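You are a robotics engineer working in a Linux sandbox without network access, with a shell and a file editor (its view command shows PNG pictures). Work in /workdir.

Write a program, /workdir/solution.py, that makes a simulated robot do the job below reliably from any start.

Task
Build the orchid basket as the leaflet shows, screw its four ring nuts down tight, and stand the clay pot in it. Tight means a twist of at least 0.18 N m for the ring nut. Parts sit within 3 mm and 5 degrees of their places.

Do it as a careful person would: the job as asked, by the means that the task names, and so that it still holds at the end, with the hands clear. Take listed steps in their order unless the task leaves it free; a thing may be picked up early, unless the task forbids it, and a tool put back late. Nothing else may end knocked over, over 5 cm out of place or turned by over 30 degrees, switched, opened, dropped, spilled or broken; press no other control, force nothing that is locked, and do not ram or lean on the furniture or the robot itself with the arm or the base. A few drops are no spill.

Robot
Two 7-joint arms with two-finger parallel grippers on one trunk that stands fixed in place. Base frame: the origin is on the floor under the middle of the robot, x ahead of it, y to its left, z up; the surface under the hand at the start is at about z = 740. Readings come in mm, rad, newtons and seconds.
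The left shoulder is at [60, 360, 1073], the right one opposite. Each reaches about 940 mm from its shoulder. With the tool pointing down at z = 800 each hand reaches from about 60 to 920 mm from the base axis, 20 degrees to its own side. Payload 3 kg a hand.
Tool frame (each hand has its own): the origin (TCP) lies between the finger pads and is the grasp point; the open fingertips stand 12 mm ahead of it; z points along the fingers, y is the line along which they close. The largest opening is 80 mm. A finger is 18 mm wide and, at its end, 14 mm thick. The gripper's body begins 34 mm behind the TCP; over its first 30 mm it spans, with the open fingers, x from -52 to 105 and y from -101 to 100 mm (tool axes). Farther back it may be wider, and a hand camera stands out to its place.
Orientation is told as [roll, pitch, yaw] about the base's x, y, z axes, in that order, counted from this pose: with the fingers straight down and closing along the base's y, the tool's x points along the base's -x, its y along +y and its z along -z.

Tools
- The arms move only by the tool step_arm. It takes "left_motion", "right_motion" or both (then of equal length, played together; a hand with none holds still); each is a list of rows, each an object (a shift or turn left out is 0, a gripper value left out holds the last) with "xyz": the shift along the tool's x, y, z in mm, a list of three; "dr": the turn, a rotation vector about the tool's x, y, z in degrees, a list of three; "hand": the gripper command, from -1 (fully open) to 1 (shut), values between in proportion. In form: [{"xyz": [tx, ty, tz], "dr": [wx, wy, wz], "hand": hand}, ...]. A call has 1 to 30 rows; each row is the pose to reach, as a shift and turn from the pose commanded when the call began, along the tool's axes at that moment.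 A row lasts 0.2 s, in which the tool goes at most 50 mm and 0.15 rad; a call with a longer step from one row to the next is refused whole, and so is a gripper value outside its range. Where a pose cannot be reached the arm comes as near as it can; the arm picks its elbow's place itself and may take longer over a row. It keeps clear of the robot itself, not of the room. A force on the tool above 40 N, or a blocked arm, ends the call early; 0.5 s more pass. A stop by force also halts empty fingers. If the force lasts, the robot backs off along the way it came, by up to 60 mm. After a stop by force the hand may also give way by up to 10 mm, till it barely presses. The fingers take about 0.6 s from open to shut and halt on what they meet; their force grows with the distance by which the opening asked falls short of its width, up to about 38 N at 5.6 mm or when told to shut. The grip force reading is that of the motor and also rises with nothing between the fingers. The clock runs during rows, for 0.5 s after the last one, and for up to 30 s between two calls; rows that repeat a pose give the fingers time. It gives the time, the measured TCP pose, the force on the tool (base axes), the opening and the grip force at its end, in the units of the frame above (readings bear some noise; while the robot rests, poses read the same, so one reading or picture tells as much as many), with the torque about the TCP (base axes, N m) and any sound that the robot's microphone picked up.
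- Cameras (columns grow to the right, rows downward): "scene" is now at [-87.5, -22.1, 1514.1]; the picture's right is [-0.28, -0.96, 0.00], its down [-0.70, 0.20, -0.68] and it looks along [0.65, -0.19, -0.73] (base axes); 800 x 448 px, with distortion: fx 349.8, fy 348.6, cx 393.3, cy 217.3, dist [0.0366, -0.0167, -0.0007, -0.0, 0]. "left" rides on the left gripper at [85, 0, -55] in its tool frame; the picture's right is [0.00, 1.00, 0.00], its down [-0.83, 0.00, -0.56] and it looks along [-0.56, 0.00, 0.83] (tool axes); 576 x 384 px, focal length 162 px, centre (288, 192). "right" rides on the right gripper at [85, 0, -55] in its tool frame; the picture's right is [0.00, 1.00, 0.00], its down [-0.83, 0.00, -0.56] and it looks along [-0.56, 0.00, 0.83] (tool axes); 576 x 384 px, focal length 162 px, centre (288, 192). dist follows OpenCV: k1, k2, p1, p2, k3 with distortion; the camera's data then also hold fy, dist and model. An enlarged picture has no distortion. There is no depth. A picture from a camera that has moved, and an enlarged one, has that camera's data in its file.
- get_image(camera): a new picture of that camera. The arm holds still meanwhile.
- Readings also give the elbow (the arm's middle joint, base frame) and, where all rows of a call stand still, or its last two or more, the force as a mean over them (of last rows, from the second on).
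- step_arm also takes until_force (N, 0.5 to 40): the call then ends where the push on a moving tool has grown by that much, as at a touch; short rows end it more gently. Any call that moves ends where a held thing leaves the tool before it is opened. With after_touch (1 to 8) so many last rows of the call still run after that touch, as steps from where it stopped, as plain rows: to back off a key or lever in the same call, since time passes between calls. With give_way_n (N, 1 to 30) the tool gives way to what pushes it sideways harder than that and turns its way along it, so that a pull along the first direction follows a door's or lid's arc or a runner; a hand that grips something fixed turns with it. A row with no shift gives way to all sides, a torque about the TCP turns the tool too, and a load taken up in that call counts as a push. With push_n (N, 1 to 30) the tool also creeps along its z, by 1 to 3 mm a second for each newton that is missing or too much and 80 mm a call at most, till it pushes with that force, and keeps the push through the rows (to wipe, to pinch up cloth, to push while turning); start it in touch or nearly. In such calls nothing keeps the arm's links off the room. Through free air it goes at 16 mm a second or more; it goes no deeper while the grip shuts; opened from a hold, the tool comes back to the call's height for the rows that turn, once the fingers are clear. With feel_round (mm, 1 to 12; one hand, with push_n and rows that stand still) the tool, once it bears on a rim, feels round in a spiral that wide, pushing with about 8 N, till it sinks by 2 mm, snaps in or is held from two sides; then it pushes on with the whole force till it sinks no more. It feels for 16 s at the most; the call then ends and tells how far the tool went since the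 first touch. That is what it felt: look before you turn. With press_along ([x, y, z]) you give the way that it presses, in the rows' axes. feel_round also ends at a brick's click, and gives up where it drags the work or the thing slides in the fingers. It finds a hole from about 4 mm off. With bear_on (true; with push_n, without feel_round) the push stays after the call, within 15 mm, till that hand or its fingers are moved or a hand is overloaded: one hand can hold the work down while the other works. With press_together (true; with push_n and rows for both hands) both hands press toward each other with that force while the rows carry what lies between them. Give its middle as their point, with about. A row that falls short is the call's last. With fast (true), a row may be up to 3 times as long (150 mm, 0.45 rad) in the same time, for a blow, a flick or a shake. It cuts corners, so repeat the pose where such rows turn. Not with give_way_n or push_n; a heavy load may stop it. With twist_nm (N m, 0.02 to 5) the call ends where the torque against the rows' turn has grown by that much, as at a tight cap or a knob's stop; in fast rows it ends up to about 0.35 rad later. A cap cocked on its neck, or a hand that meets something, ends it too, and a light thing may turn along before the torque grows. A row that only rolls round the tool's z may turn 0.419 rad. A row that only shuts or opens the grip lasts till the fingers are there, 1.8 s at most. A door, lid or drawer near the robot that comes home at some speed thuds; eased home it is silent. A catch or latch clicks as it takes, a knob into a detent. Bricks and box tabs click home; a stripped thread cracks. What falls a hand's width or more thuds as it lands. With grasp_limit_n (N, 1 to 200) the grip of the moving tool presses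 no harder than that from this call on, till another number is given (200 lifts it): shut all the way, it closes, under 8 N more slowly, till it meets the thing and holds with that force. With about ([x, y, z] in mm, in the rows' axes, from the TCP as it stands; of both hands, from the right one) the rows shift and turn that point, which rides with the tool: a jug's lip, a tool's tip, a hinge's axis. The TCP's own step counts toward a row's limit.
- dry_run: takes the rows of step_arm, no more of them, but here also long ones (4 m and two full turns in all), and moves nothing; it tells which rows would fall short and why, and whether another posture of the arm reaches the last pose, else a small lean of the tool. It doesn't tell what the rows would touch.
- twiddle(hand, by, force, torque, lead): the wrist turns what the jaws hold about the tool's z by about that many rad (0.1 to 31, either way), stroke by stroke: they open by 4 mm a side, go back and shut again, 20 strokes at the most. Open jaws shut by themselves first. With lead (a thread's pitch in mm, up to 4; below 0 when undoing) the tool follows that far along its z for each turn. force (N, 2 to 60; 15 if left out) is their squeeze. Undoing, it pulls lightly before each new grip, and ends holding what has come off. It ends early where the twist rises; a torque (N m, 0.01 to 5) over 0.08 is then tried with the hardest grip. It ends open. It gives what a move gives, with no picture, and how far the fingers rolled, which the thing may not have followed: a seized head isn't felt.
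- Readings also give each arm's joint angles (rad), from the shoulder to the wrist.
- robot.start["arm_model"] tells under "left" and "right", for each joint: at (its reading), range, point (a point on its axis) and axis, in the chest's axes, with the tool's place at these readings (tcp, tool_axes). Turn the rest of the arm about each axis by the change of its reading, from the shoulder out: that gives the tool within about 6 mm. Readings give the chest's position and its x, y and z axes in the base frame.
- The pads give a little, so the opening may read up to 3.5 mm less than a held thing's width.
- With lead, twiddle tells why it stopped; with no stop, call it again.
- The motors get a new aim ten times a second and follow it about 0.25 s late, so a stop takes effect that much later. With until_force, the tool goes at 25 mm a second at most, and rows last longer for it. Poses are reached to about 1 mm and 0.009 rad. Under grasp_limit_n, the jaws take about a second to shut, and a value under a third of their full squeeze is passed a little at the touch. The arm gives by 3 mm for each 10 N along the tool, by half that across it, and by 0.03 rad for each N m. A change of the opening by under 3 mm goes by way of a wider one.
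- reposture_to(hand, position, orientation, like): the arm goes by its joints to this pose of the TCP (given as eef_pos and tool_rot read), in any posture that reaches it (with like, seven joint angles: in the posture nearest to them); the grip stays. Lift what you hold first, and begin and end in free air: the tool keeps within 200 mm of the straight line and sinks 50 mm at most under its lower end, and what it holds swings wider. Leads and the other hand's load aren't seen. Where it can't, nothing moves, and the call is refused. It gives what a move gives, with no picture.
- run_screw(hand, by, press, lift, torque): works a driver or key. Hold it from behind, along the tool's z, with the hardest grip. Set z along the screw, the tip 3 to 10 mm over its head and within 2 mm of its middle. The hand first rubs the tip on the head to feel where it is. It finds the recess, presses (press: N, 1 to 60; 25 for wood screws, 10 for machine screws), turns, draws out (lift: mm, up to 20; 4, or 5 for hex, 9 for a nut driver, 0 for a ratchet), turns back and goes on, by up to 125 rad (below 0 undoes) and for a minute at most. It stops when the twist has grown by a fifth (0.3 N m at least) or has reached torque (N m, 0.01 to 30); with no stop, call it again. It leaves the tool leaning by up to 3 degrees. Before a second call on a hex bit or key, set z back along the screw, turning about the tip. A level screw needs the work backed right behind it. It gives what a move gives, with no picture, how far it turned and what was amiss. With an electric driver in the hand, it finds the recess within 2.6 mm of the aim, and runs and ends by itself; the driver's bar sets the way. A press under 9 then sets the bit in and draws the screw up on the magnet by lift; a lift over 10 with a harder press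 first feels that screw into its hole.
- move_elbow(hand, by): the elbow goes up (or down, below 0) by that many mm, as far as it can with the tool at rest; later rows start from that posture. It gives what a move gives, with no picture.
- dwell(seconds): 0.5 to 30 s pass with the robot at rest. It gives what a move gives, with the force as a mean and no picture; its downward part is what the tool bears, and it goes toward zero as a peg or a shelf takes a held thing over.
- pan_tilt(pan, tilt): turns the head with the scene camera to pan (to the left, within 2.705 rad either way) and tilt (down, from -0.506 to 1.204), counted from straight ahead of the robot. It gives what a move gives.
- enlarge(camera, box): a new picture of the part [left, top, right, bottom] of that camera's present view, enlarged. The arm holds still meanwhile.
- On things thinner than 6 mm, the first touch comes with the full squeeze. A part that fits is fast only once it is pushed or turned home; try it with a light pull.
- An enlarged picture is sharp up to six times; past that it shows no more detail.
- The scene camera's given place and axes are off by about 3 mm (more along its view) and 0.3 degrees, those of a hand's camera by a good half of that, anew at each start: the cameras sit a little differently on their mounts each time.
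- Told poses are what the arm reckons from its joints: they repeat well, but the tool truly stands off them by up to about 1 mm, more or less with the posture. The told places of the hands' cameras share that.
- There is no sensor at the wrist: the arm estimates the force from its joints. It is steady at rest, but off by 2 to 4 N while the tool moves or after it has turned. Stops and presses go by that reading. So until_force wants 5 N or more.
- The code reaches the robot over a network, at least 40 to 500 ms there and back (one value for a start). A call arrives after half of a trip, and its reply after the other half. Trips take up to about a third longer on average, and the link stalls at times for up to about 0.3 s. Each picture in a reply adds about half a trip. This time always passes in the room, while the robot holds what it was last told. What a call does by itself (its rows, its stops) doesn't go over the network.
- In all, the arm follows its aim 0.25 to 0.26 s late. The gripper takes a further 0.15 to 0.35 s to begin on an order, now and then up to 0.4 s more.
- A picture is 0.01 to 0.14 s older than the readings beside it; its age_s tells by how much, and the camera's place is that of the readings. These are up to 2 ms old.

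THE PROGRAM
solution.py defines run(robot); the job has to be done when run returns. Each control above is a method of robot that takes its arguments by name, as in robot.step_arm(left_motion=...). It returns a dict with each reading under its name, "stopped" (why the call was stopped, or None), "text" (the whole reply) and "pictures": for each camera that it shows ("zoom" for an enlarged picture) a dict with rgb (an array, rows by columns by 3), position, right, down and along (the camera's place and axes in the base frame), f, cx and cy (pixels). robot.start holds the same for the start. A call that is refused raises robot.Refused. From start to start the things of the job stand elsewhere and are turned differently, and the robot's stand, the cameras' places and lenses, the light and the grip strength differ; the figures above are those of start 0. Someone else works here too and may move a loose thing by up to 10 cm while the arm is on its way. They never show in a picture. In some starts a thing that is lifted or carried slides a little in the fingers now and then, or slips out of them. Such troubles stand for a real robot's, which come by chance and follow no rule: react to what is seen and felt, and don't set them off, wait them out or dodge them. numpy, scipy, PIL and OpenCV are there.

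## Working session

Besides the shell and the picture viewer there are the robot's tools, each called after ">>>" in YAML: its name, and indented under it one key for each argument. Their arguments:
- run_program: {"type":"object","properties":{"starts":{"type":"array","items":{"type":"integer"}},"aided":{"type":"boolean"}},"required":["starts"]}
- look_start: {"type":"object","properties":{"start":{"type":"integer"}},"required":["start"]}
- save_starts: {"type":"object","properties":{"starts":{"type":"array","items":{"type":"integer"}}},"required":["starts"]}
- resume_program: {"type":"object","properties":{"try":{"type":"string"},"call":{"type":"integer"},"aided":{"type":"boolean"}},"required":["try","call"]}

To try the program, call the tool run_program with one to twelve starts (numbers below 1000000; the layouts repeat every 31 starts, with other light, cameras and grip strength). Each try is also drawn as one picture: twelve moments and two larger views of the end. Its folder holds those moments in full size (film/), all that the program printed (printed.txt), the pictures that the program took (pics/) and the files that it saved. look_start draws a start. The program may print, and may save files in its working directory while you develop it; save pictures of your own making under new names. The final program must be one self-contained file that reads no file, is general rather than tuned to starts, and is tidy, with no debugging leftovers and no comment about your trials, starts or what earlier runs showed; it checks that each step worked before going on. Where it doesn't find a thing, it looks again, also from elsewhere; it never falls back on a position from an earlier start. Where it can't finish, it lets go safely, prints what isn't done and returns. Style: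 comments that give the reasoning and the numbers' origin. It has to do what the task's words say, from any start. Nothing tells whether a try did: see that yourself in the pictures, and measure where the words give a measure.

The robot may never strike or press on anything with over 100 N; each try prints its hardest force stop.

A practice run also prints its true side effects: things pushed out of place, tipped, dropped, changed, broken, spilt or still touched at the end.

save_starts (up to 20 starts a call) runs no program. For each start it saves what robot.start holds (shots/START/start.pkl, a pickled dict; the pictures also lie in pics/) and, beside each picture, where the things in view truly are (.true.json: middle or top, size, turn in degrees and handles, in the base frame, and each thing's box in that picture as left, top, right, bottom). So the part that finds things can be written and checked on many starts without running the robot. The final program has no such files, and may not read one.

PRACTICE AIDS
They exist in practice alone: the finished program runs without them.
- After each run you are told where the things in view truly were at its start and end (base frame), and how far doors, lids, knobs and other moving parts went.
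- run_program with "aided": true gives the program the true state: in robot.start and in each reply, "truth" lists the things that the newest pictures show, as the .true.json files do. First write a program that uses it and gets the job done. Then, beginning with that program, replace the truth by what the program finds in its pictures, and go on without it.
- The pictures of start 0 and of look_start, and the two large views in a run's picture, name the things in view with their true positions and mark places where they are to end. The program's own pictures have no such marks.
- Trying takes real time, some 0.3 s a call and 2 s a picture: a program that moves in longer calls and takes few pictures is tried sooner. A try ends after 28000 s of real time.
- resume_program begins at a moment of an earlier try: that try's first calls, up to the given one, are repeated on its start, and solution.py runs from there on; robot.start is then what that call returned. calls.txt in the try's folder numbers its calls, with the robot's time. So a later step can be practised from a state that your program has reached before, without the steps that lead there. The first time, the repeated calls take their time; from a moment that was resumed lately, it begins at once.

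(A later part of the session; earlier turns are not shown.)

```bash
cd /workdir; cat dev/src/15_boxes.py dev/src/30_arm.py dev/src/35_grasps.py
```

```text
# ---------------------------------------------------------------- clearances
FAR = 60.0      # gaps wider than this are not worked out


def box_arrays(solids):
    """Middles, axes and half sizes of a list of (pose, half sizes)."""
    frames = np.array([frame for frame, _ in solids])
    return frames[:, :3, 3], frames[:, :3, :3], np.array([half for _, half in solids], float)


def separations(solids, others):
    """The gap between each box and each other one (below 0 they overlap): the
    widest one along their faces' normals and the cross products of their edges."""
    gaps = np.full((len(solids), len(others)), FAR)
    if not gaps.size:
        return gaps
    (middle, axes, half), (middle2, axes2, half2) = box_arrays(solids), box_arrays(others)
    reach, reach2 = ((np.abs(r) * h[:, None]).sum(2) for r, h in ((axes, half), (axes2, half2)))
    a, b = np.nonzero((np.abs(middle[:, None] - middle2) - reach[:, None] - reach2).max(2) < FAR)
    turn = axes[a].transpose(0, 2, 1) @ axes2[b]
    shift = ((middle2[b] - middle[a])[:, None] @ axes[a])[:, 0]
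    size, half, half2 = np.abs(turn), half[a], half2[b]
    first = np.abs(shift) - half - (size * half2[:, None]).sum(2)
    second = np.abs((turn * shift[..., None]).sum(1)) - half2 - (size * half[..., None]).sum(1)
    i, j = [1, 2, 0], [2, 0, 1]
    cross = np.abs(shift[:, j, None] * turn[:, i] - shift[:, i, None] * turn[:, j]) \
        - half[:, i, None] * size[:, j] - half[:, j, None] * size[:, i] \
        - half2[:, None, i] * size[..., j] - half2[:, None, j] * size[..., i]
    length = np.sqrt(np.maximum(1 - turn ** 2, 0))
    cross = np.where(length > 0.05, cross / np.maximum(length, 0.05), -1e3).reshape(-1, 9)
    gaps[a, b] = np.minimum(np.hstack([first, second, cross]).max(1), FAR)
    return gaps


def clearance(solids, others):
    return separations(solids, others).min(initial=FAR)


def clearances(groups, others):
    """The clearance of each of several lists of boxes."""
    gaps = separations([solid for group in groups for solid in group], others).min(1, initial=FAR)
    starts = np.cumsum([0] + [len(group) for group in groups])[:-1]
    return np.minimum.reduceat(gaps, starts) if groups else gaps


def placed(frame, solids):
    return [(frame @ local, half) for local, half in solids]


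def grown(solids, margin):
    return [(frame, np.add(half, margin)) for frame, half in solids]


# ---------------------------------------------------------------- the arms
# The tool with its fingers straight down, closing along y; its camera is then on the
# robot's side and looks outward.
DOWN = np.diag([-1.0, 1.0, -1.0, 1.0])
ROW_MM, ROW_RAD, ROLL_RAD = 45.0, 0.145, 0.4    # just within a row's limits
HOVER = TABLE + 150     # the TCP's height for looking and travelling, over rods and pot
TOUCH = 8.0         # N; the force reading itself wanders by 4 N while the tool moves
# Openings that tell of a part in the fingers: slats are 18 mm wide, rods and rings 6,
# a ring on edge 31, the pot's wall 5.
GRIPPED = {'dark': (14, 21), 'pale': (14, 21), 'nut': (3, 33), 'pot': (2.5, 12), 'floor': (3, 9)}
# What rides on the hand beside the gripper, in the tool frame: a small box, the
# camera, its bracket, and the flange with its bump.
HAND_FITTINGS = [(pose((-41, 0, -62)), (13, 18, 20)), (pose((93, 0, -65.5)), (19, 15, 18.5)),
                 (pose((55, 0, -82), (0, -0.38, 0)), (30, 12, 7)),
                 (pose((0, 0, -140)), (45, 45, 30)), (pose((0, 0, -135)), (25, 93, 25))]


@functools.lru_cache(maxsize=None)
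def hand_solids(opening):
    """The hand in the tool frame.  All but the fingers is grown by 4 mm, so that it
    keeps further off than they must."""
    body, *fingers = [(pose(middle), half) for middle, half in hand_boxes(opening)]
    return fingers + grown([body] + HAND_FITTINGS, 4)


def tool_at(x, y, z, yaw):
    return flat(x, y, z, yaw) @ DOWN


def raised(frame, height):
    return pose(height * UP) @ frame


def at_height(frame, z):
    return raised(frame, z - frame[2, 3])


def between(start, goal, spin=None):
    """Poses from start to goal, a row apart.  spin: how far to turn about the vertical
    on the way, which may be the long way round."""
    spin = wrap(yaw_of(goal) - yaw_of(start)) if spin is None else spin
    shift = goal[:3, 3] - start[:3, 3]
    lean = turn_of(inverse(start) @ pose(turn=-spin * UP) @ goal)
    count = math.ceil(max(np.linalg.norm(shift) / ROW_MM,
                          (abs(spin) + np.linalg.norm(lean)) / ROW_RAD, 1e-6))
    shares = np.arange(1, count + 1)[:, None] / count
    poses = np.tile(np.eye(4), (count, 1, 1))
    poses[:, :3, :3] = Rotation.from_rotvec(shares * spin * UP).as_matrix() @ start[:3, :3] \
        @ Rotation.from_rotvec(shares * lean).as_matrix()
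    poses[:, :3, 3] = start[:3, 3] + shares * shift
    return list(poses)


def from_above(tool, z=HOVER):
    """The pose at a height over another one, and the way down from there."""
    return at_height(tool, z), between(at_height(tool, z), tool)


def rolls(start, angle):
    """Poses that only turn the tool about its own axis, which may be further apart."""
    count = math.ceil(abs(angle) / ROLL_RAD)
    return [start @ pose(turn=UP * angle * (k + 1) / count) for k in range(count)]


class Linkage:
    """An arm's joints, from the model that the robot gives."""

    def __init__(self, start, side):
        model = start['arm_model'][side]
        chest = pose(start['chest position'])
        chest[:3, :3] = np.array(start['chest axes']).T
        self.zero, self.limits = np.array(model['at']), np.array(model['range'])
        self.points = apply(chest, model['point'])
        self.axes = np.array(model['axis']) @ chest[:3, :3].T
        self.axes /= np.linalg.norm(self.axes, axis=1, keepdims=True)
        self.tool = pose(model['tcp'])
        self.tool[:3, :3] = np.array(model['tool_axes']).T
        self.tool = chest @ self.tool
        self.shoulder = self.points[0]
        self.sense = np.sign(self.axes[0, 2])   # the left arm mirrors the right one

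    def chain(self, joints):
        """The tool's pose, and each joint's point and axis."""
        turns = Rotation.from_rotvec(self.axes * (joints - self.zero)[:, None]).as_matrix()
        frame, points, axes = np.eye(4), np.empty((7, 3)), np.empty((7, 3))
        for k, turn in enumerate(turns):
            points[k] = frame[:3, :3] @ self.points[k] + frame[:3, 3]
            axes[k] = frame[:3, :3] @ self.axes[k]
            frame[:3, :3] = frame[:3, :3] @ turn
            frame[:3, 3] = points[k] - frame[:3, :3] @ self.points[k]
        return frame @ self.tool, points, axes

    def step(self, joints, goal):
        """The posture at a pose close by.  The robot gets there by the least motion of
        its joints, and so does this.  None at the end of the reach or of a joint."""
        for _ in range(8):
            tool, points, axes = self.chain(joints)
            error = np.append((goal - tool)[:3, 3] / 1000, turn_of(goal @ inverse(tool)))
            if np.abs(error[:3]).max() < 1e-3 and np.abs(error[3:]).max() < 5e-3:
                free = (joints > self.limits[:, 0] + 0.15) & (joints < self.limits[:, 1] - 0.15)
                # The elbow is straight at 0.47, the wrist at 0; there the arm loses its way.
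                return joints if free.all() and joints[3] > 0.75 and joints[5] > 0.15 else None
            rates = np.vstack([np.cross(axes, tool[:3, 3] - points).T / 1000, axes.T])
            change = rates.T @ np.linalg.solve(rates @ rates.T + 1e-5 * np.eye(6), error)
            joints = joints + change * min(1, 0.4 / np.abs(change).max())
        return None

    def follow(self, joints, poses):
        """The postures along a path, or None if it cannot be followed."""
        postures = []
        for goal in poses:
            joints = self.step(joints, goal)
            if joints is None:
                return None
            postures.append(joints)
        return postures

    def spans(self, tool):
        """A quick test of the reach.  The wrist lies 207 mm behind the TCP and 88 mm off
        the tool's axis; it may be 710 mm from the shoulder, and must pass it at 270."""
        behind = tool[:3, 3] - 207 * tool[:3, 2] - self.shoulder
        x, y, z = behind @ tool[:3, :3]
        return math.hypot(math.hypot(x, y) - 88, z) < 710 and abs(self.roll(tool)) < 2.55 \
            and math.hypot(math.hypot(*behind[:2]) - 88, max(behind[2], 0)) > 270

    def bearing(self, point):
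        return math.atan2(point[1] - self.shoulder[1], point[0] - self.shoulder[0])

    def easy_yaw(self, point):
        """The yaw of the tool over a point that has the last joint in mid range."""
        return self.bearing(point) - self.sense * self.limits[6].mean()

    def roll(self, tool):
        """About how far from mid range the last joint is at a pose."""
        return wrap(self.easy_yaw(tool[:3, 3]) - yaw_of(tool @ DOWN))

    def upright(self, tool, swing=0.0):
        """The posture at a pose with the elbow over the arm, or swung to its left."""
        joints = np.array([0, 0.5, 0, 1.7, 0, 0.95, self.limits[6].mean()])
        joints[[0, 2, 6]] += self.sense * np.array(
            [self.bearing(tool[:3, 3]) + swing, -swing, self.roll(tool)])
        postures = self.follow(joints, between(self.chain(joints)[0], tool)[::-3][::-1])
        return postures[-1] if postures else None

    def solids(self, joints):
        """Boxes round the elbow, the forearm (it bulges inward) and the wrist's two joints."""
        _, points, axes = self.chain(joints)
        forearm, inward, down = self.sense * axes[4:]

        def box(middle, along, across, half):
            frame = pose(middle)
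            frame[:3, :3] = np.column_stack([along, across, np.cross(along, across)])
            return frame, half
        return [box(points[3], forearm, axes[3], (65, 111, 65)),
                box(points[4] - 150 * forearm + 37 * inward, forearm, inward, (150, 93, 55)),
                box(points[5] + 37 * inward, down, inward, (48, 93, 48)),
                box(points[6] - 92 * down, down, inward, (95, 50, 50))]


class Arm:
    """One arm: its readings, the pose last asked of it, and its plain moves."""

    def __init__(self, robot, side):
        self.robot, self.side = robot, side
        self.linkage = Linkage(robot.start, side)
        self.read(robot.start)
        self.aim = self.tool.copy()
        self.camera_error = None            # in the tool frame, once it is measured
        self.part, self.held = None, None   # what it holds, and its pose in the tool frame

    def read(self, reply):
        def value(name):
            return np.array(reply[f'{self.side}_{name}'])
        self.tool = pose(value('eef_pos'))
        self.tool[:3, :3] = Rotation.from_euler('xyz', value('tool_rot')).as_matrix() @ DOWN[:3, :3]
        self.joints, self.opening = value('joint angles'), float(value('opening'))
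        self.force, self.torque = value('ft_force'), value('ft_torque')

    def load(self):
        return Part(self.part.kind, self.held).solids() if self.part else []

    def solids(self):
        return placed(self.tool, hand_solids(self.opening)) + self.linkage.solids(self.joints)

    def rows(self, poses):
        moves = [inverse(self.aim) @ goal for goal in poses]
        return [{'xyz': move[:3, 3].tolist(), 'dr': np.degrees(turn_of(move)).tolist()}
                for move in moves]

    def play(self, rows, **options):
        """Run rows, and tell why they were stopped, if they were."""
        reply = self.robot.step_arm(**{self.side + '_motion': rows}, **options)
        self.read(reply)
        return reply['stopped']

    def is_at(self, goal, mm, rad):
        error = inverse(goal) @ self.tool
        return np.linalg.norm(error[:3, 3]) < mm and np.linalg.norm(turn_of(error)) < rad

    def run(self, poses, opening=None):
        """Follow a path through free air."""
        for first in range(0, len(poses), 30):
            part = poses[first:first + 30]
            rows = self.rows(part)
            if opening is not None:
                rows[0]['hand'] = 1 - opening / 40
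            stopped = self.play(rows)
            # Rows count from the pose last asked for; where the tool is not there,
            # that pose is no longer known and the measured one stands in for it.
            self.aim = part[-1] if not stopped and self.is_at(part[-1], 2, 0.015) else self.tool
            if stopped or not self.is_at(part[-1], 12, 0.06):
                raise Trouble(f'the {self.side} arm did not arrive ({stopped})')

    def move(self, goal, opening=None):
        self.run(between(self.aim, goal), opening)

    def settle(self):
        """Take out the millimetre or so by which the tool stands off its aim."""
        goal, self.aim = self.aim, self.tool
        self.move(goal)

    def feel(self, goal, force=TOUCH):
        """Go straight and slowly to goal; True if a touch ended the move before."""
        start, poses = self.aim, between(self.aim, goal)
        stopped = self.play(self.rows(poses), until_force=force)
        self.aim = goal.copy()
        if stopped:     # the aim then lies on the line, as far along as the tool got
            way = (goal - start)[:3, 3]
            share = (self.tool - start)[:3, 3] @ way / (way @ way)
            self.aim[:3, 3] = start[:3, 3] + share * way
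        if not self.is_at(self.aim, 3, 0.02):
            self.aim = self.tool
        return bool(stopped) or not self.is_at(goal, 4, 0.05)

    def strain(self, poses, openings=()):
        """Aim at poses while something may hold the tool back, as the arm is a spring.
        openings: (row, width) for rows in which the fingers move."""
        rows = self.rows(poses)
        for row, opening in openings:
            rows[row]['hand'] = 1 - opening / 40
        stopped = self.play(rows)
        self.aim = self.tool if stopped else poses[-1]
        if stopped:
            raise Trouble(f'the {self.side} arm was stopped ({stopped})')

    def roll(self, angle):
        self.strain(rolls(self.aim, angle))

    def ratchet(self, opening, back, angle):
        """Open the fingers, roll back, shut them and roll on."""
        way_back = [self.aim] + rolls(self.aim, -back)
        self.strain(way_back + way_back[-1:] + rolls(way_back[-1], angle),
                    [(0, opening), (len(way_back), 0)])

    def bear_down(self, force):
        """Aim deeper till the tool pushes with this force; 3 mm add about 7 N."""
        for _ in range(8):
            if self.force[2] > force:
                return
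            self.strain([raised(self.aim, -3)])
        raise Trouble(f'the {self.side} hand has nothing to bear on')

    def grip(self, opening, force=200):
        """Open the fingers to a width; 0 shuts them, with full force unless told less."""
        self.play([{'hand': 1 - opening / 40}], grasp_limit_n=force)

    def holds(self):
        """Whether the opening is that of the part which it has taken."""
        return self.part is not None and GRIPPED[self.part.kind][0] < self.opening < GRIPPED[self.part.kind][1]

    def reposture(self, joints):
        """Swing the elbow, in steps so small that the tool hardly leaves its place."""
        orientation = Rotation.from_matrix((self.aim @ DOWN)[:3, :3]).as_euler('xyz').tolist()
        count = math.ceil(np.abs(joints - self.joints).max() / 0.35)
        for like in np.linspace(self.joints, joints, count + 1)[1:]:
            reply = self.robot.reposture_to(hand=self.side, position=self.aim[:3, 3].tolist(),
                                            orientation=orientation, like=like.tolist())
            self.read(reply)
            if reply['stopped']:
                self.aim = self.tool
                raise Trouble(f'the {self.side} elbow did not swing ({reply["stopped"]})')

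    def picture(self, box):
        picture = self.robot.enlarge(camera=self.side, box=box)['pictures']['zoom']
        view = View(picture, [(self.tool, hand_boxes(self.opening))])
        if self.camera_error is not None:
            view.eye -= self.tool[:3, :3] @ self.camera_error
        if self.part:
            view.screens.append((self.tool @ self.held, SHAPES[self.part.kind].boxes))
        return view

    def look_at(self, points, margin=6):
        """A picture enlarged to these points (camera data as in the task)."""
        x, y, z = (apply(inverse(self.tool), points) - (85, 0, -55)).T
        depth = np.maximum(0.829 * z - 0.559 * x, 10)
        pixels = (288, 192) + 162 * np.column_stack([y, -0.829 * x - 0.559 * z]) / depth[:, None]
        low = np.clip(pixels.min(0) - margin, 0, (576, 335))    # lower down is the gripper
        high = np.clip(pixels.max(0) + margin, 0, (576, 335))
        height = 2 * math.ceil(min(max((high - low)[0] / 1.5, (high - low)[1], 64), 384) / 2)
        size = np.array([height * 3 // 2, height])
        corner = np.clip((low + high - size) / 2, 0, (576, 384) - size).astype(int)
        return self.picture([*corner.tolist(), *(corner + size).tolist()])


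# ---------------------------------------------------------------- ways to take a part
RESTING = {'dark': SLAT[2], 'pale': SLAT[2], 'nut': 0, 'pot': 0, 'floor': 0}    # origin heights
FLIPS = (0, math.pi)
PITCHES = np.arange(-5, 6) * 0.14      # a hand that leans toward its shoulder reaches further
FINGERS = 6     # so many of the hand's boxes, the first ones, are its fingers


class Grasp:
    """A way to take a part, in the part's own frame.

    The fingers close across heading at point, with the hand pitched about the line
    on which they close.  They may come rolled or twisted, as shutting turns the part
    into line: tool is the pose to go to, hold the one after shutting.
    """

    def __init__(self, cost, point, heading, opening, pitch=0, roll=0, twist=0):
        self.cost, self.opening = cost, opening
        base, lean = flat(*point, heading), pose(turn=(0, pitch, 0)) @ DOWN
        self.hold = base @ lean
        self.tool = base @ pose(turn=(0, 0, twist)) @ pose(turn=(roll, 0, 0)) @ lean
        self.solids = placed(self.tool, hand_solids(opening))


def tip_depth(pitch):
    """How far the lowest edge of a pitched finger lies under the TCP."""
    return 12 * math.cos(pitch) + 9.5 * abs(math.sin(pitch))


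def slat_grasps():
    """Only an upright hand near the middle fits between the rods; one rod then passes
    inside the camera, which leaves more room with the hand 4 to 14 mm off toward it.
    The fingertips stay 3.5 mm over the table, and open by 4.5 mm a side, or by 2.5."""
    def grasp(along, flip, opening, pitch=0):
        point = (-along * math.cos(flip), 0, 3.5 - SLAT[2] + tip_depth(pitch))
        return Grasp(abs(along) / 10 + 8 * abs(pitch) + (27 - opening), point, flip, opening, pitch)
    direct = [grasp(*choice) for choice in itertools.product((4, 14), FLIPS, (27, 23))]
    other = [grasp(*choice) for choice in itertools.product(
        (0, -30, 30, -48, 48, -62, 62), FLIPS, (27, 23), PITCHES)]
    return direct, other


def slat_presses():
    """The hand is 200 mm wide, too wide for a slat that lies along the leaflet or the
    wall.  Such a slat, or one out of reach, is drawn out under the shut fingertips,
    which cling to it better than the table does.  They bear on its trailing side, as
    on the leading one they would roll it over."""
    presses = []
    for along, across, heading, pitch in itertools.product(
            (0, -22, 22, -44, 44, -66, 66), (-3.5, 3.5), np.arange(20) * math.pi / 10, PITCHES):
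        edge = 9.5 * np.sign(pitch) * math.cos(pitch) - 12 * math.sin(pitch)
        point = (along - edge * math.cos(heading), across - edge * math.sin(heading),
                 SLAT[2] + tip_depth(pitch))
        presses.append(Grasp(abs(along) / 20 + 12 * abs(pitch), point, heading, 0, pitch))
        presses[-1].across = across
    return presses


def nut_grasps():
    """The pads lie flat on the ring.  From up to 0.5 rad askew they turn it into line;
    from further they may pinch it on edge, which will do to set it down elsewhere."""
    def grasp(flip, twist, pitch=0):
        return Grasp(4 * abs(twist) + 8 * abs(pitch), (0, 0, RING_AT + 1.5), flip,
                     24 + 18 * abs(math.sin(twist)), pitch, twist=twist)
    direct = [grasp(*choice) for choice in itertools.product(FLIPS, np.linspace(-0.5, 0.5, 5))]
    other = [grasp(*choice) for choice in itertools.product(
        FLIPS, np.linspace(-1.5, 1.5, 17), PITCHES)]
    return direct, other


def pot_grasp(around, flip, roll=0, pitch=0):
    """The pot is wider than the hand opens, so it is held by its wall, just under the
    rim.  A hand that leans out from the pot tips it up off the table as it shuts."""
    point = (-47.5 * math.sin(around), 47.5 * math.cos(around), POT_HEIGHT - 6)
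    return Grasp(20 * roll + 12 * abs(pitch), point, around + flip, 24, pitch,
                 roll=-roll * math.cos(flip))


def pot_grasps():
    choices = list(itertools.product(np.arange(24) * math.pi / 12, FLIPS, (0, 0.12, 0.24)))
    return ([pot_grasp(*choice) for choice in choices],
            [pot_grasp(*choice, pitch) for choice in choices for pitch in PITCHES[1::2]])


def floor_grasps():
    """The floor hangs level from one rod if the fingers close along its diagonal."""
    return [Grasp(0, rod + (ROD_TOP - 25) * UP, math.atan2(rod[1], rod[0]) + flip + math.pi / 2, 24)
            for rod in RODS for flip in FLIPS]


@functools.lru_cache(maxsize=None)
def grasps_for(kind):
    """A kind's grasps by their use: 'direct' ones hold it as it goes on the basket,
    'other' ones will do to set it down elsewhere, and a 'press' to draw it along."""
    if kind in LAYERS:
        uses = [*slat_grasps(), slat_presses()]
    elif kind == 'floor':
        uses = [[], floor_grasps(), []]
    else:
        uses = [*(nut_grasps() if kind == 'nut' else pot_grasps()), []]
    own = Part(kind, np.eye(4)).solids() + [(pose(-(RESTING[kind] + 50) * UP), (500, 500, 50))]
    return {use: [grasp for grasp in grasps if clearance(grasp.solids[FINGERS:], own) > 0]
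            for use, grasps in zip(('direct', 'other', 'press'), uses)}
```

```bash
cd /workdir; cat dev/src/40_plan.py dev/src/50_hands.py
```

```text
# ---------------------------------------------------------------- planning
SWINGS = (0, 0.3, -0.3, 0.6, -0.6)      # of the elbow, about the line to the wrist
# Where an arm waits while the other works: by its own shoulder, high over the table.
PARKED = {'left': tool_at(380, 450, 1050, 0), 'right': tool_at(380, -370, 1100, 0)}
HEAD = (pose((-60, 0, 1450)), (130, 110, 170))      # the robot's own, round its camera


class Move:
    """A part, the arm and grasp to take it with, and where to set it down, if at all."""

    def __init__(self, arm, part, grasp, spot=None):
        self.arm, self.part, self.grasp, self.spot = arm, part, grasp, spot
        self.cost, self.joints = grasp.cost, None

    def tool(self):
        return self.part.frame @ self.grasp.tool

    def hand(self):
        """Boxes round the hand and its arm, at the part."""
        return placed(self.part.frame, self.grasp.solids) + self.arm.linkage.solids(self.joints)

    def solids(self):
        """The room that it takes to get the part off its place."""
        if self.grasp.opening:
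            return self.hand()
        pull = (self.spot - self.part.frame)[:3, 3]
        return swept(self.hand(), pull) + swept(grown(self.part.solids(), 3), pull)[1:]


def swept(solids, shift):
    count = math.ceil(np.linalg.norm(shift) / 20)
    return [solid for step in np.linspace(0 * shift, shift, count + 1)
            for solid in placed(pose(step), solids)]


def work_room(basket):
    """The room that the hands need at the basket: the fingers reach 22 mm beyond its
    sides, and the grippers' bodies, from 68 mm over the table on, 100 mm."""
    return [(basket @ pose(48 * UP), (102, 102, 48)), (basket @ pose(168 * UP), (180, 180, 100))]


def ways(linkage, start, goal):
    """Paths from start to goal: the straight one, then ones that run ever higher up,
    or that draw back to open space and turn the hand there."""
    def line(a, b):     # the way round that keeps the last joint within its range
        return between(a, b, linkage.roll(a) - linkage.roll(b)
                       + linkage.bearing(b[:3, 3]) - linkage.bearing(a[:3, 3]))
    yield line(start, goal)
    via = (500, math.copysign(180, linkage.shoulder[1]))
    for rise in (0, 50, 110):
        z = max(start[2, 3], goal[2, 3]) + rise
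        turns = [tool_at(*via, z, linkage.easy_yaw(via) - linkage.roll(end)) for end in (start, goal)]
        for stops in ([at_height(start, z), at_height(goal, z)], turns,
                      [at_height(start, z), *turns, at_height(goal, z)]):
            stops = [start, *stops, goal]
            yield [at for a, b in zip(stops, stops[1:]) for at in line(a, b)]


class Planner:
    """Works out grasps, free places and paths from what is known of the scene."""

    def __init__(self, scene, arms):
        self.scene, self.arms = scene, arms
        self.target = None  # where the basket is to go, while that is being cleared
        # Till the wall has been seen, it is taken to be just clear of the right shoulder.
        self.assumed_wall = min(arm.linkage.shoulder[1] for arm in arms) - 145
        self.waiting = {arm: placed(PARKED[other.side], hand_solids(80))
                        + other.linkage.solids(other.linkage.upright(PARKED[other.side]))
                        for arm, other in (arms, arms[::-1])}

    def site(self):
        return self.scene.basket if self.target is None else self.target

    def room(self):
        """What must not be touched, grown by the error of its survey."""
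        wall = self.assumed_wall if self.scene.wall is None else self.scene.wall
        return grown(self.scene.leaflets + self.scene.strangers, 3) \
            + [(pose((500, wall - 200, 1200)), (1500, 200, 1000))]

    def fixtures(self, part=None):
        """The room and the basket, unless that is the part to be moved."""
        moving = part is not None and part.kind == 'floor'
        return self.room() + ([] if moving else self.scene.basket_solids())

    def obstacles(self, part=None):
        return self.fixtures(part) + [solid for other in self.scene.parts if other is not part
                                      for solid in other.solids()]

    def reaches(self, arm, tool, others):
        return self.posture(arm, tool, others) is not None

    def posture(self, arm, tool, others):
        """One in which the arm can come down to a pose, clear of others and the other arm."""
        if not (arm.linkage.spans(tool) and arm.linkage.spans(at_height(tool, HOVER))):
            return None
        others = others + grown(self.waiting[arm], 30) + [HEAD]
        for swing in SWINGS:
            low = arm.linkage.upright(tool, swing)
            rise = low is not None and arm.linkage.follow(low, between(tool, at_height(tool, HOVER)))
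            if rise and clearance(arm.linkage.solids(low) + arm.linkage.solids(rise[-1]), others) > 5:
                return low
        return None

    def moves(self, part, use, arms, others):
        """The grasps of one use that are clear of others and in reach, the best first."""
        grasps = [grasp for grasp in grasps_for(part.kind)[use]
                  if any(arm.linkage.spans(part.frame @ grasp.tool) for arm in arms)]
        gaps = clearances([grasp.solids for grasp in grasps], placed(inverse(part.frame), others))
        moves = []
        for (grasp, room), arm in itertools.product(zip(grasps, gaps), arms):
            if room > 0.5:
                move = Move(arm, part, grasp)
                stretch = gap(move.tool(), pose(arm.linkage.shoulder))
                move.cost += abs(stretch - 550) / 60 - 0.7 * min(room, 10)
                moves.append(move)
        for move in sorted(moves, key=lambda move: move.cost):
            move.joints = self.posture(move.arm, move.tool(), others)
            if move.joints is not None:
                yield move

    def first_move(self, part, uses, arms, others):
        return next((move for use in uses for move in self.moves(part, use, arms, others)), None)

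    def can_take(self, part, spot, use, arms):
        """Whether a part could be taken from a spot, with the basket built beside it."""
        others = grown(self.obstacles(part) + [basket_solid(self.site())], (5, 5, 0))
        return self.first_move(Part(part.kind, spot), [use], arms, others) is not None

    def free_spot(self, move, arms, keep_clear=()):
        """A pose near by where the move's part can be set down, with room for the
        fingers all round, and from where one of arms can take it directly."""
        part, others = move.part, self.obstacles(move.part)
        spots = [flat(x, y, TABLE + RESTING[part.kind], yaw_of(part.frame) + turn)
                 for x in np.arange(self.scene.front + 50, 800, 25) for y in range(-450, 300, 25)
                 for turn in np.arange(-3, 5) * math.pi / 4]
        spots = [spot for spot in spots if move.arm.linkage.spans(spot @ move.grasp.hold)]
        # The pot is tall enough to hinder the hand at parts well away from it.
        extra = 50 if part.kind == 'pot' else 0
        bounds = others + work_room(self.site()) + list(keep_clear) \
            + [(pose((self.scene.front - 500, 0, TABLE)), (500, 1000, 100))]
        gaps = clearances([grown(Part(part.kind, spot).solids(), (extra, extra, 0)) for spot in spots],
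                          bounds) + extra
        ranked = [(gap(spot, part.frame) + 25 * abs(wrap(yaw_of(spot) - yaw_of(part.frame)))
                   - 8 * min(room, 40 + extra), spot) for spot, room in zip(spots, gaps) if room > 22]
        hand = hand_solids(move.grasp.opening)
        for _, spot in sorted(ranked, key=lambda entry: entry[0])[:400]:
            tool = spot @ move.grasp.hold
            if clearance(placed(tool, hand), others) > 1 and self.reaches(move.arm, tool, others) \
                    and self.can_take(part, spot, 'direct', arms):
                return spot
        return None

    def shift(self, part, arms, keep_clear=(), depth=2):
        """The next move toward having a part where one of arms can take it directly:
        to carry it to a free spot, to draw it out, or to shift what is in its way."""
        others = self.obstacles(part)
        carries = [move for arm in self.arms
                   for move in itertools.islice(self.moves(part, 'other', [arm], others), 2)]
        for move in sorted(carries, key=lambda move: move.cost):
            move.spot = self.free_spot(move, arms, keep_clear)
            if move.spot is not None:
                return move
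        move = None if carries else next(self.drags(part, arms, others), None)
        if move or not depth:
            return move
        wishes = list(itertools.islice(self.moves(part, 'other', self.arms, self.fixtures()), 8)) \
            or list(itertools.islice(self.drags(part, arms, self.fixtures()), 4))
        for wish in sorted(wishes, key=lambda wish: len(self.in_way(wish.solids(), part))):
            for other in self.in_way(wish.solids(), part):
                move = self.shift(other, self.arms, [*keep_clear, *wish.solids()], depth - 1)
                if move:
                    return move
        return None

    def drags(self, part, arms, others):
        """Ways to draw a slat to where it can be taken, if possible directly."""
        presses = list(itertools.islice(self.moves(part, 'press', self.arms, others), 40))
        pulls = [length * np.array([-math.cos(angle), math.sin(angle), 0])
                 for length in (40, 70, 100, 130, 170) for angle in (0, 0.4, -0.4, 0.8, -0.8, 1.3, -1.3)]
        pulls = [pull for pull in pulls
                 if presses and clearance(swept(grown(part.solids(), 3), pull)[1:], others) > 0]
        for (use, takers), pull in itertools.product((('direct', arms), ('other', self.arms)), pulls):
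            spot = pose(pull) @ part.frame
            if not self.first_move(Part(part.kind, spot), [use], takers, grown(others, (5, 5, 0))):
                continue
            for press in presses:
                move = copy.copy(press)
                move.spot = spot
                if move.grasp.across * (pull @ part.frame[:3, 1]) <= 0 \
                        and clearance(move.solids(), others) > 0 \
                        and self.reaches(move.arm, spot @ move.grasp.tool, others):
                    yield move
                    break

    def in_way(self, solids, part=None):
        return [other for other in self.scene.parts
                if other is not part and clearance(other.solids(), solids) <= 0.5]

    def next_move(self, kind, arms):
        """How to go on with getting a part of this kind into the hand of one of arms.
        Parts near the basket go first, which makes room there."""
        parts = sorted(self.scene.loose(kind), key=lambda part: gap(part.frame, self.scene.basket))
        moves = itertools.chain(
            (self.first_move(part, ['direct'], arms, self.obstacles(part)) for part in parts),
            (self.shift(part, arms, depth=depth) for depth in (0, 2) for part in parts))
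        return next(filter(None, moves), None)

    def workplace(self, basket):
        """Whether the basket stands well on the table there, with room for the hands,
        and with its rods, 93 mm out, in easy reach of both arms."""
        return all(460 < gap(basket, pose(arm.linkage.shoulder)) < 690 for arm in self.arms) \
            and basket[0, 3] > self.scene.front + 130 and abs(basket[1, 3]) < 150 \
            and clearance(work_room(basket), self.room()) > 5

    def basket_spot(self):
        """The workplace for the basket at which the fewest parts are in its way or could
        no longer be taken, and those parts."""
        spots = [flat(x, y, TABLE, yaw_of(self.scene.basket))
                 for x in range(400, 660, 15) for y in range(-135, 150, 15)]
        spots = [spot for spot in spots if self.workplace(spot)]
        if not spots:
            raise Trouble('there is no place for the basket that both arms reach')
        towers = grown([basket_solid(spot, STACK_TOP + NUT_HEIGHT) for spot in spots], 8)
        blocked, costs = [], np.array([gap(spot, pose((520, 0, 0))) / 300 for spot in spots])
        # When a nut comes tight it turns the basket a little, and swings its corners out.
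        swings = [[(spot @ flat(0, 0, 20, k * math.pi / 8), (150, 30, 20)) for k in range(8)] for spot in spots]
        costs += np.maximum(-clearances(swings, self.room()), 0) / 8
        for part in self.scene.parts:
            for use, cost in (('direct', 1), ('other', 3), ('press', 3)):
                moves = list(itertools.islice(self.moves(part, use, self.arms, self.room()), 6))
                if moves:
                    break
            shut_in = [separations(move.hand(), towers).min(0) < 0 for move in moves]
            under = clearances([work_room(spot) for spot in spots], part.solids()) < 0
            blocked.append(under | (np.all(shut_in, 0) & bool(moves)))
            costs += cost * blocked[-1]
        best = costs.argmin()
        return spots[best], [part for part, flags in zip(self.scene.parts, blocked) if flags[best]]

    def route(self, arm, goal, then=()):
        """A clear path to goal, from which the arm can go on through the poses then.
        It comes in legs, each with the posture to take first, or None to keep the one."""
        others = self.obstacles(arm.part) + [solid for other in self.arms if other is not arm
                                             for solid in other.solids()]
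        hand = hand_solids(arm.opening if arm.part else 80) + arm.load()
        linkage = arm.linkage
        if not linkage.spans(goal):
            return None

        def hand_room(poses):
            return clearances([placed(at, hand) for at in poses], others).min()

        def arm_room(postures):
            return clearance([solid for joints in postures for solid in linkage.solids(joints)],
                             others + [HEAD])
        # Where an end of the path is itself tight, the rest may be as tight.
        hand_least = min(12, hand_room([arm.aim, goal])) - 1.5
        arm_least = min(0, arm_room([arm.joints]) - 3)

        def postures_along(joints, poses):
            """Clear postures along poses: going on from joints, or else such that the
            elbow stands well at the end or at the beginning."""
            starts = ((linkage.upright(poses[end], swing), 1 + 2 * end)
                      for swing in SWINGS for end in (-1, 0))
            for first, way in itertools.chain([(joints, 1)], starts):
                postures = first is not None and linkage.follow(first, poses[::way])
                if postures and abs(postures[::way][0][6] - joints[6]) < 1.5 \
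                        and np.abs(np.array(postures)[:, 2]).max() < 1.3 and arm_room(postures) > arm_least:
                    return postures[::way]
            return None
        for path in ways(linkage, arm.aim, goal):
            if hand_room(path) < hand_least:
                continue
            # A long turn of the hand swings the elbow, which is then set right under way.
            route, joints, at = [], arm.joints, arm.aim
            for first in range(0, len(path), 8):
                leg = path[first:first + 8]
                rest = list(then) if first + 8 >= len(path) else []
                postures = postures_along(joints, [at] + leg + rest)
                if postures is None:
                    break
                if np.abs(postures[0] - joints).max() > 0.05:
                    route.append((postures[0], leg))
                else:
                    posture, before = route.pop() if route else (None, [])
                    route.append((posture, before + leg))
                joints, at = postures[len(leg)], leg[-1]
            else:
                return route
        return None


# ---------------------------------------------------------------- handling parts
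# How far a part is searched for round the place where it was last seen, along and
# about its own axes: on the table, and in the hand.
ON_TABLE = {'dark': (14, 9, 0, 0, 0, 0.09), 'pale': (14, 9, 0, 0, 0, 0.09),
            'pot': (14, 14, 0, 0, 0, 0), 'floor': (12, 12, 0, 0, 0, 0.09)}
IN_HAND = {'dark': (12, 1.5, 4, 0.01, 0.12, 0.015), 'pale': (12, 1.5, 4, 0.01, 0.12, 0.015),
           'nut': (4, 1.5, 4, 0, 0, 0.02), 'pot': (6, 6, 4, 0.12, 0.12, 0)}


class Hands:
    """The two arms at work: to survey the table, and to take, set down and fetch parts."""

    def __init__(self, robot):
        self.arms = [Arm(robot, side) for side in ('right', 'left')]
        self.scene = Scene()
        self.planner = Planner(self.scene, self.arms)
        self.surveys = 0

    def go(self, arm, options):
        """Travel to the first of some (goal, poses that must be possible from there)
        to which there is a clear path, and give its number."""
        for number, (goal, then) in enumerate(options):
            route = self.planner.route(arm, goal, then)
            if route is None:
                continue
            for posture, leg in route:
                if posture is not None:
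                    arm.reposture(posture)
                arm.run(leg, None if arm.part else 80)
                if arm.part and not arm.holds():
                    raise Trouble(f'the {arm.part.kind} part slipped out of the fingers')
            return number
        raise Trouble(f'the {arm.side} arm has no clear path')

    def park(self, arm):
        place = PARKED[arm.side]
        if np.linalg.norm((arm.aim - place)[:3, 3]) > 5:
            self.go(arm, [(place @ pose(turn=turn * UP), ()) for turn in (0, -0.8, 0.8, -1.6, 1.6)])

    def travel(self, arm, options):
        """As go, once the other arm is out of the way."""
        for other in self.arms:
            if other is not arm:
                self.park(other)
        return self.go(arm, options)

    def survey(self):
        """Look over the table from about 380 mm up, near and far with each hand.  If a
        part is not seen, it may be hidden or in a glare: look from other places too."""
        views = []
        for _ in range(3):
            dx, dy = ((0, 0), (-45, 70), (30, -45), (-20, -30), (10, 40))[self.surveys % 5]
            self.surveys += 1
            for arm, y in zip(self.arms, (-260, 130)):
                for x, z, pitch in ((545, 1072, 0.3), (725, 1095, 0)):
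                    self.travel(arm, [(pose((x + dx - back, y + dy, z), (0, pitch, 0)) @ DOWN, ())
                                      for back in (0, 50, 100)])
                    views.append(arm.picture([132, 27, 444, 235]))
            self.scene.survey(views)
            if self.scene.basket is not None and all(
                    len(self.scene.loose(kind)) == self.scene.to_place(kind) for kind in IN_HAND):
                return
        if self.scene.basket is None:
            raise Trouble('the basket floor is not to be seen')

    def find_again(self, view, part):
        """Fit a part on the table anew; False if it is not where it was."""
        if part.kind == 'nut':
            frame, quality = fit_nut(view, part.frame, 9)
        else:
            frame, quality = fit(view, SHAPES[part.kind], part.frame, ON_TABLE[part.kind])
        # A slat's long edges fit even if it has slid along; its holes don't.
        if quality < GOOD_FIT or part.is_slat() and not Sighting(view).holes_up(frame):
            return False
        part.frame = frame
        return True

    def look_round(self, arm, part):
        """Measure a part and its neighbours from close by: things may have been moved."""
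        view = arm.look_at(apply(part.frame, corners((0, 0, 10), (95, 95, 15))))
        if not self.find_again(view, part):
            raise Trouble(f'the {part.kind} part is not where it was')
        for other in self.scene.parts:
            if other is not part and view.shows(apply(other.frame, SHAPES[other.kind].points())).mean() > 0.6:
                self.find_again(view, other)

    def find_held(self, arm, view):
        """Measure how the part sits in the fingers, where it may have slid."""
        bare = copy.copy(view)
        bare.screens = view.screens[:1]
        kind = arm.part.kind
        shape = SLAT_OVER_WOOD if arm.part.is_slat() else SHAPES[kind]
        for scale in ((1, 1, 1, 1, 1, 1), (3, 1, 2, 1, 3, 1)):
            frame, quality = fit(bare, shape, arm.tool @ arm.held, np.multiply(IN_HAND[kind], scale))
            if quality > GOOD_FIT:
                arm.held = inverse(arm.tool) @ frame
                return
        raise Trouble(f'the {kind} part is not seen in the hand')

    def reach(self, move):
        """Bring the fingers down to a move's part.  False if a close look shows that the
        move has to be planned anew."""
        arm, part, planned = move.arm, move.part, move.tool()
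        hover, then = from_above(planned)
        if not move.grasp.opening:
            then += between(planned, move.spot @ move.grasp.tool)
        self.travel(arm, [(hover, then)])
        before = part.frame
        self.look_round(arm, part)
        if not move.grasp.opening:
            move.spot = move.spot @ inverse(before) @ part.frame
        if np.linalg.norm(turn_of(inverse(planned) @ move.tool())) > 0.2 \
                or clearance(move.solids(), self.planner.obstacles(part)) < -0.5:
            return False
        arm.move(at_height(move.tool(), HOVER - 15), move.grasp.opening)
        arm.settle()
        if arm.feel(raised(move.tool(), 0 if move.grasp.opening else 6)):
            raise Trouble(f'the hand met something on its way down to the {part.kind} part')
        return True

    def take(self, move):
        arm = move.arm
        arm.grip(0)
        arm.part, arm.held = move.part, inverse(move.grasp.hold)
        if not arm.holds():
            arm.part = None
            raise Trouble(f'the fingers did not close on the {move.part.kind} part')
        arm.move(at_height(arm.aim, HOVER))
        if not arm.holds():
            raise Trouble(f'the {move.part.kind} part slipped out of the fingers')

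    def let_go(self, arm, opening):
        """Open the fingers no wider than there is room for, and rise."""
        arm.grip(opening)
        arm.part = None
        arm.move(at_height(arm.aim, max(HOVER, arm.aim[2, 3] + 45)))

    def set_down(self, arm, spot, opening):
        tool = spot @ inverse(arm.held)
        self.travel(arm, [from_above(tool)])
        arm.feel(raised(tool, -1))
        if not arm.holds() or arm.tool[2, 3] > tool[2, 3] + 10:
            self.scene.parts.append(Part(arm.part.kind, spot))      # taken, till the next survey
            raise Trouble(f'the {arm.part.kind} part did not come down on the table')
        arm.part.frame = spot
        self.let_go(arm, opening)

    def draw(self, move):
        """Draw a slat along.  The arm yields by 3 to 5 mm to the 8 N that this takes."""
        arm = move.arm
        if not arm.feel(raised(move.tool(), -5)):
            raise Trouble('the fingertips did not meet the slat')
        pressed = raised(arm.tool, -3)
        arm.aim = arm.tool
        pull = (move.spot - move.part.frame)[:3, 3]
        steps = np.linspace(0 * pull, pull, math.ceil(np.linalg.norm(pull) / 7) + 1)
        arm.strain([pressed] + [pose(step) @ pressed for step in steps])
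        move.part.frame = move.spot
        arm.move(at_height(arm.aim, HOVER))

    def carry_out(self, move):
        """Do a move; False if it has to be planned anew."""
        if not self.reach(move):
            return False
        if not move.grasp.opening:
            self.draw(move)
            return True
        self.take(move)
        if move.spot is not None:
            self.set_down(move.arm, move.spot, move.grasp.opening)
        return True

    def fetch(self, kind):
        """Get a part into the hand of an arm that can work at the basket; gives that arm."""
        arms = [arm for arm in self.arms
                if 440 < gap(self.scene.basket, pose(arm.linkage.shoulder)) < 715] or self.arms
        for _ in range(10):
            move = self.planner.next_move(kind, arms)
            if move is None:
                break
            if self.carry_out(move) and move.spot is None:
                return move.arm
        raise Trouble(f'no {kind} part is to be had')

    def free_hands(self):
        """Set down whatever is held, and raise the hands."""
        for arm in self.arms:
            arm.aim = arm.tool
            if not arm.holds():
                if arm.tool[2, 3] < HOVER - 5:
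                    self.let_go(arm, min(max(arm.opening + 9, 20), 80))
                arm.part = None
                continue
            arm.move(at_height(arm.aim, max(HOVER, arm.aim[2, 3])))
            grasp = copy.copy(grasps_for(arm.part.kind)['other'][0])
            grasp.hold, grasp.opening = inverse(arm.held), round(arm.opening) + 10
            spot = self.planner.free_spot(Move(arm, arm.part, grasp), self.arms)
            self.set_down(arm, arm.part.frame if spot is None else spot, grasp.opening)

    def unload(self):
        """The last resort: lower what is still held till it rests, and let it go there."""
        for arm in self.arms:
            if arm.holds():
                arm.feel(raised(arm.aim, TABLE + RESTING[arm.part.kind] - (arm.aim @ arm.held)[2, 3]))
                self.let_go(arm, arm.opening + 10)
```

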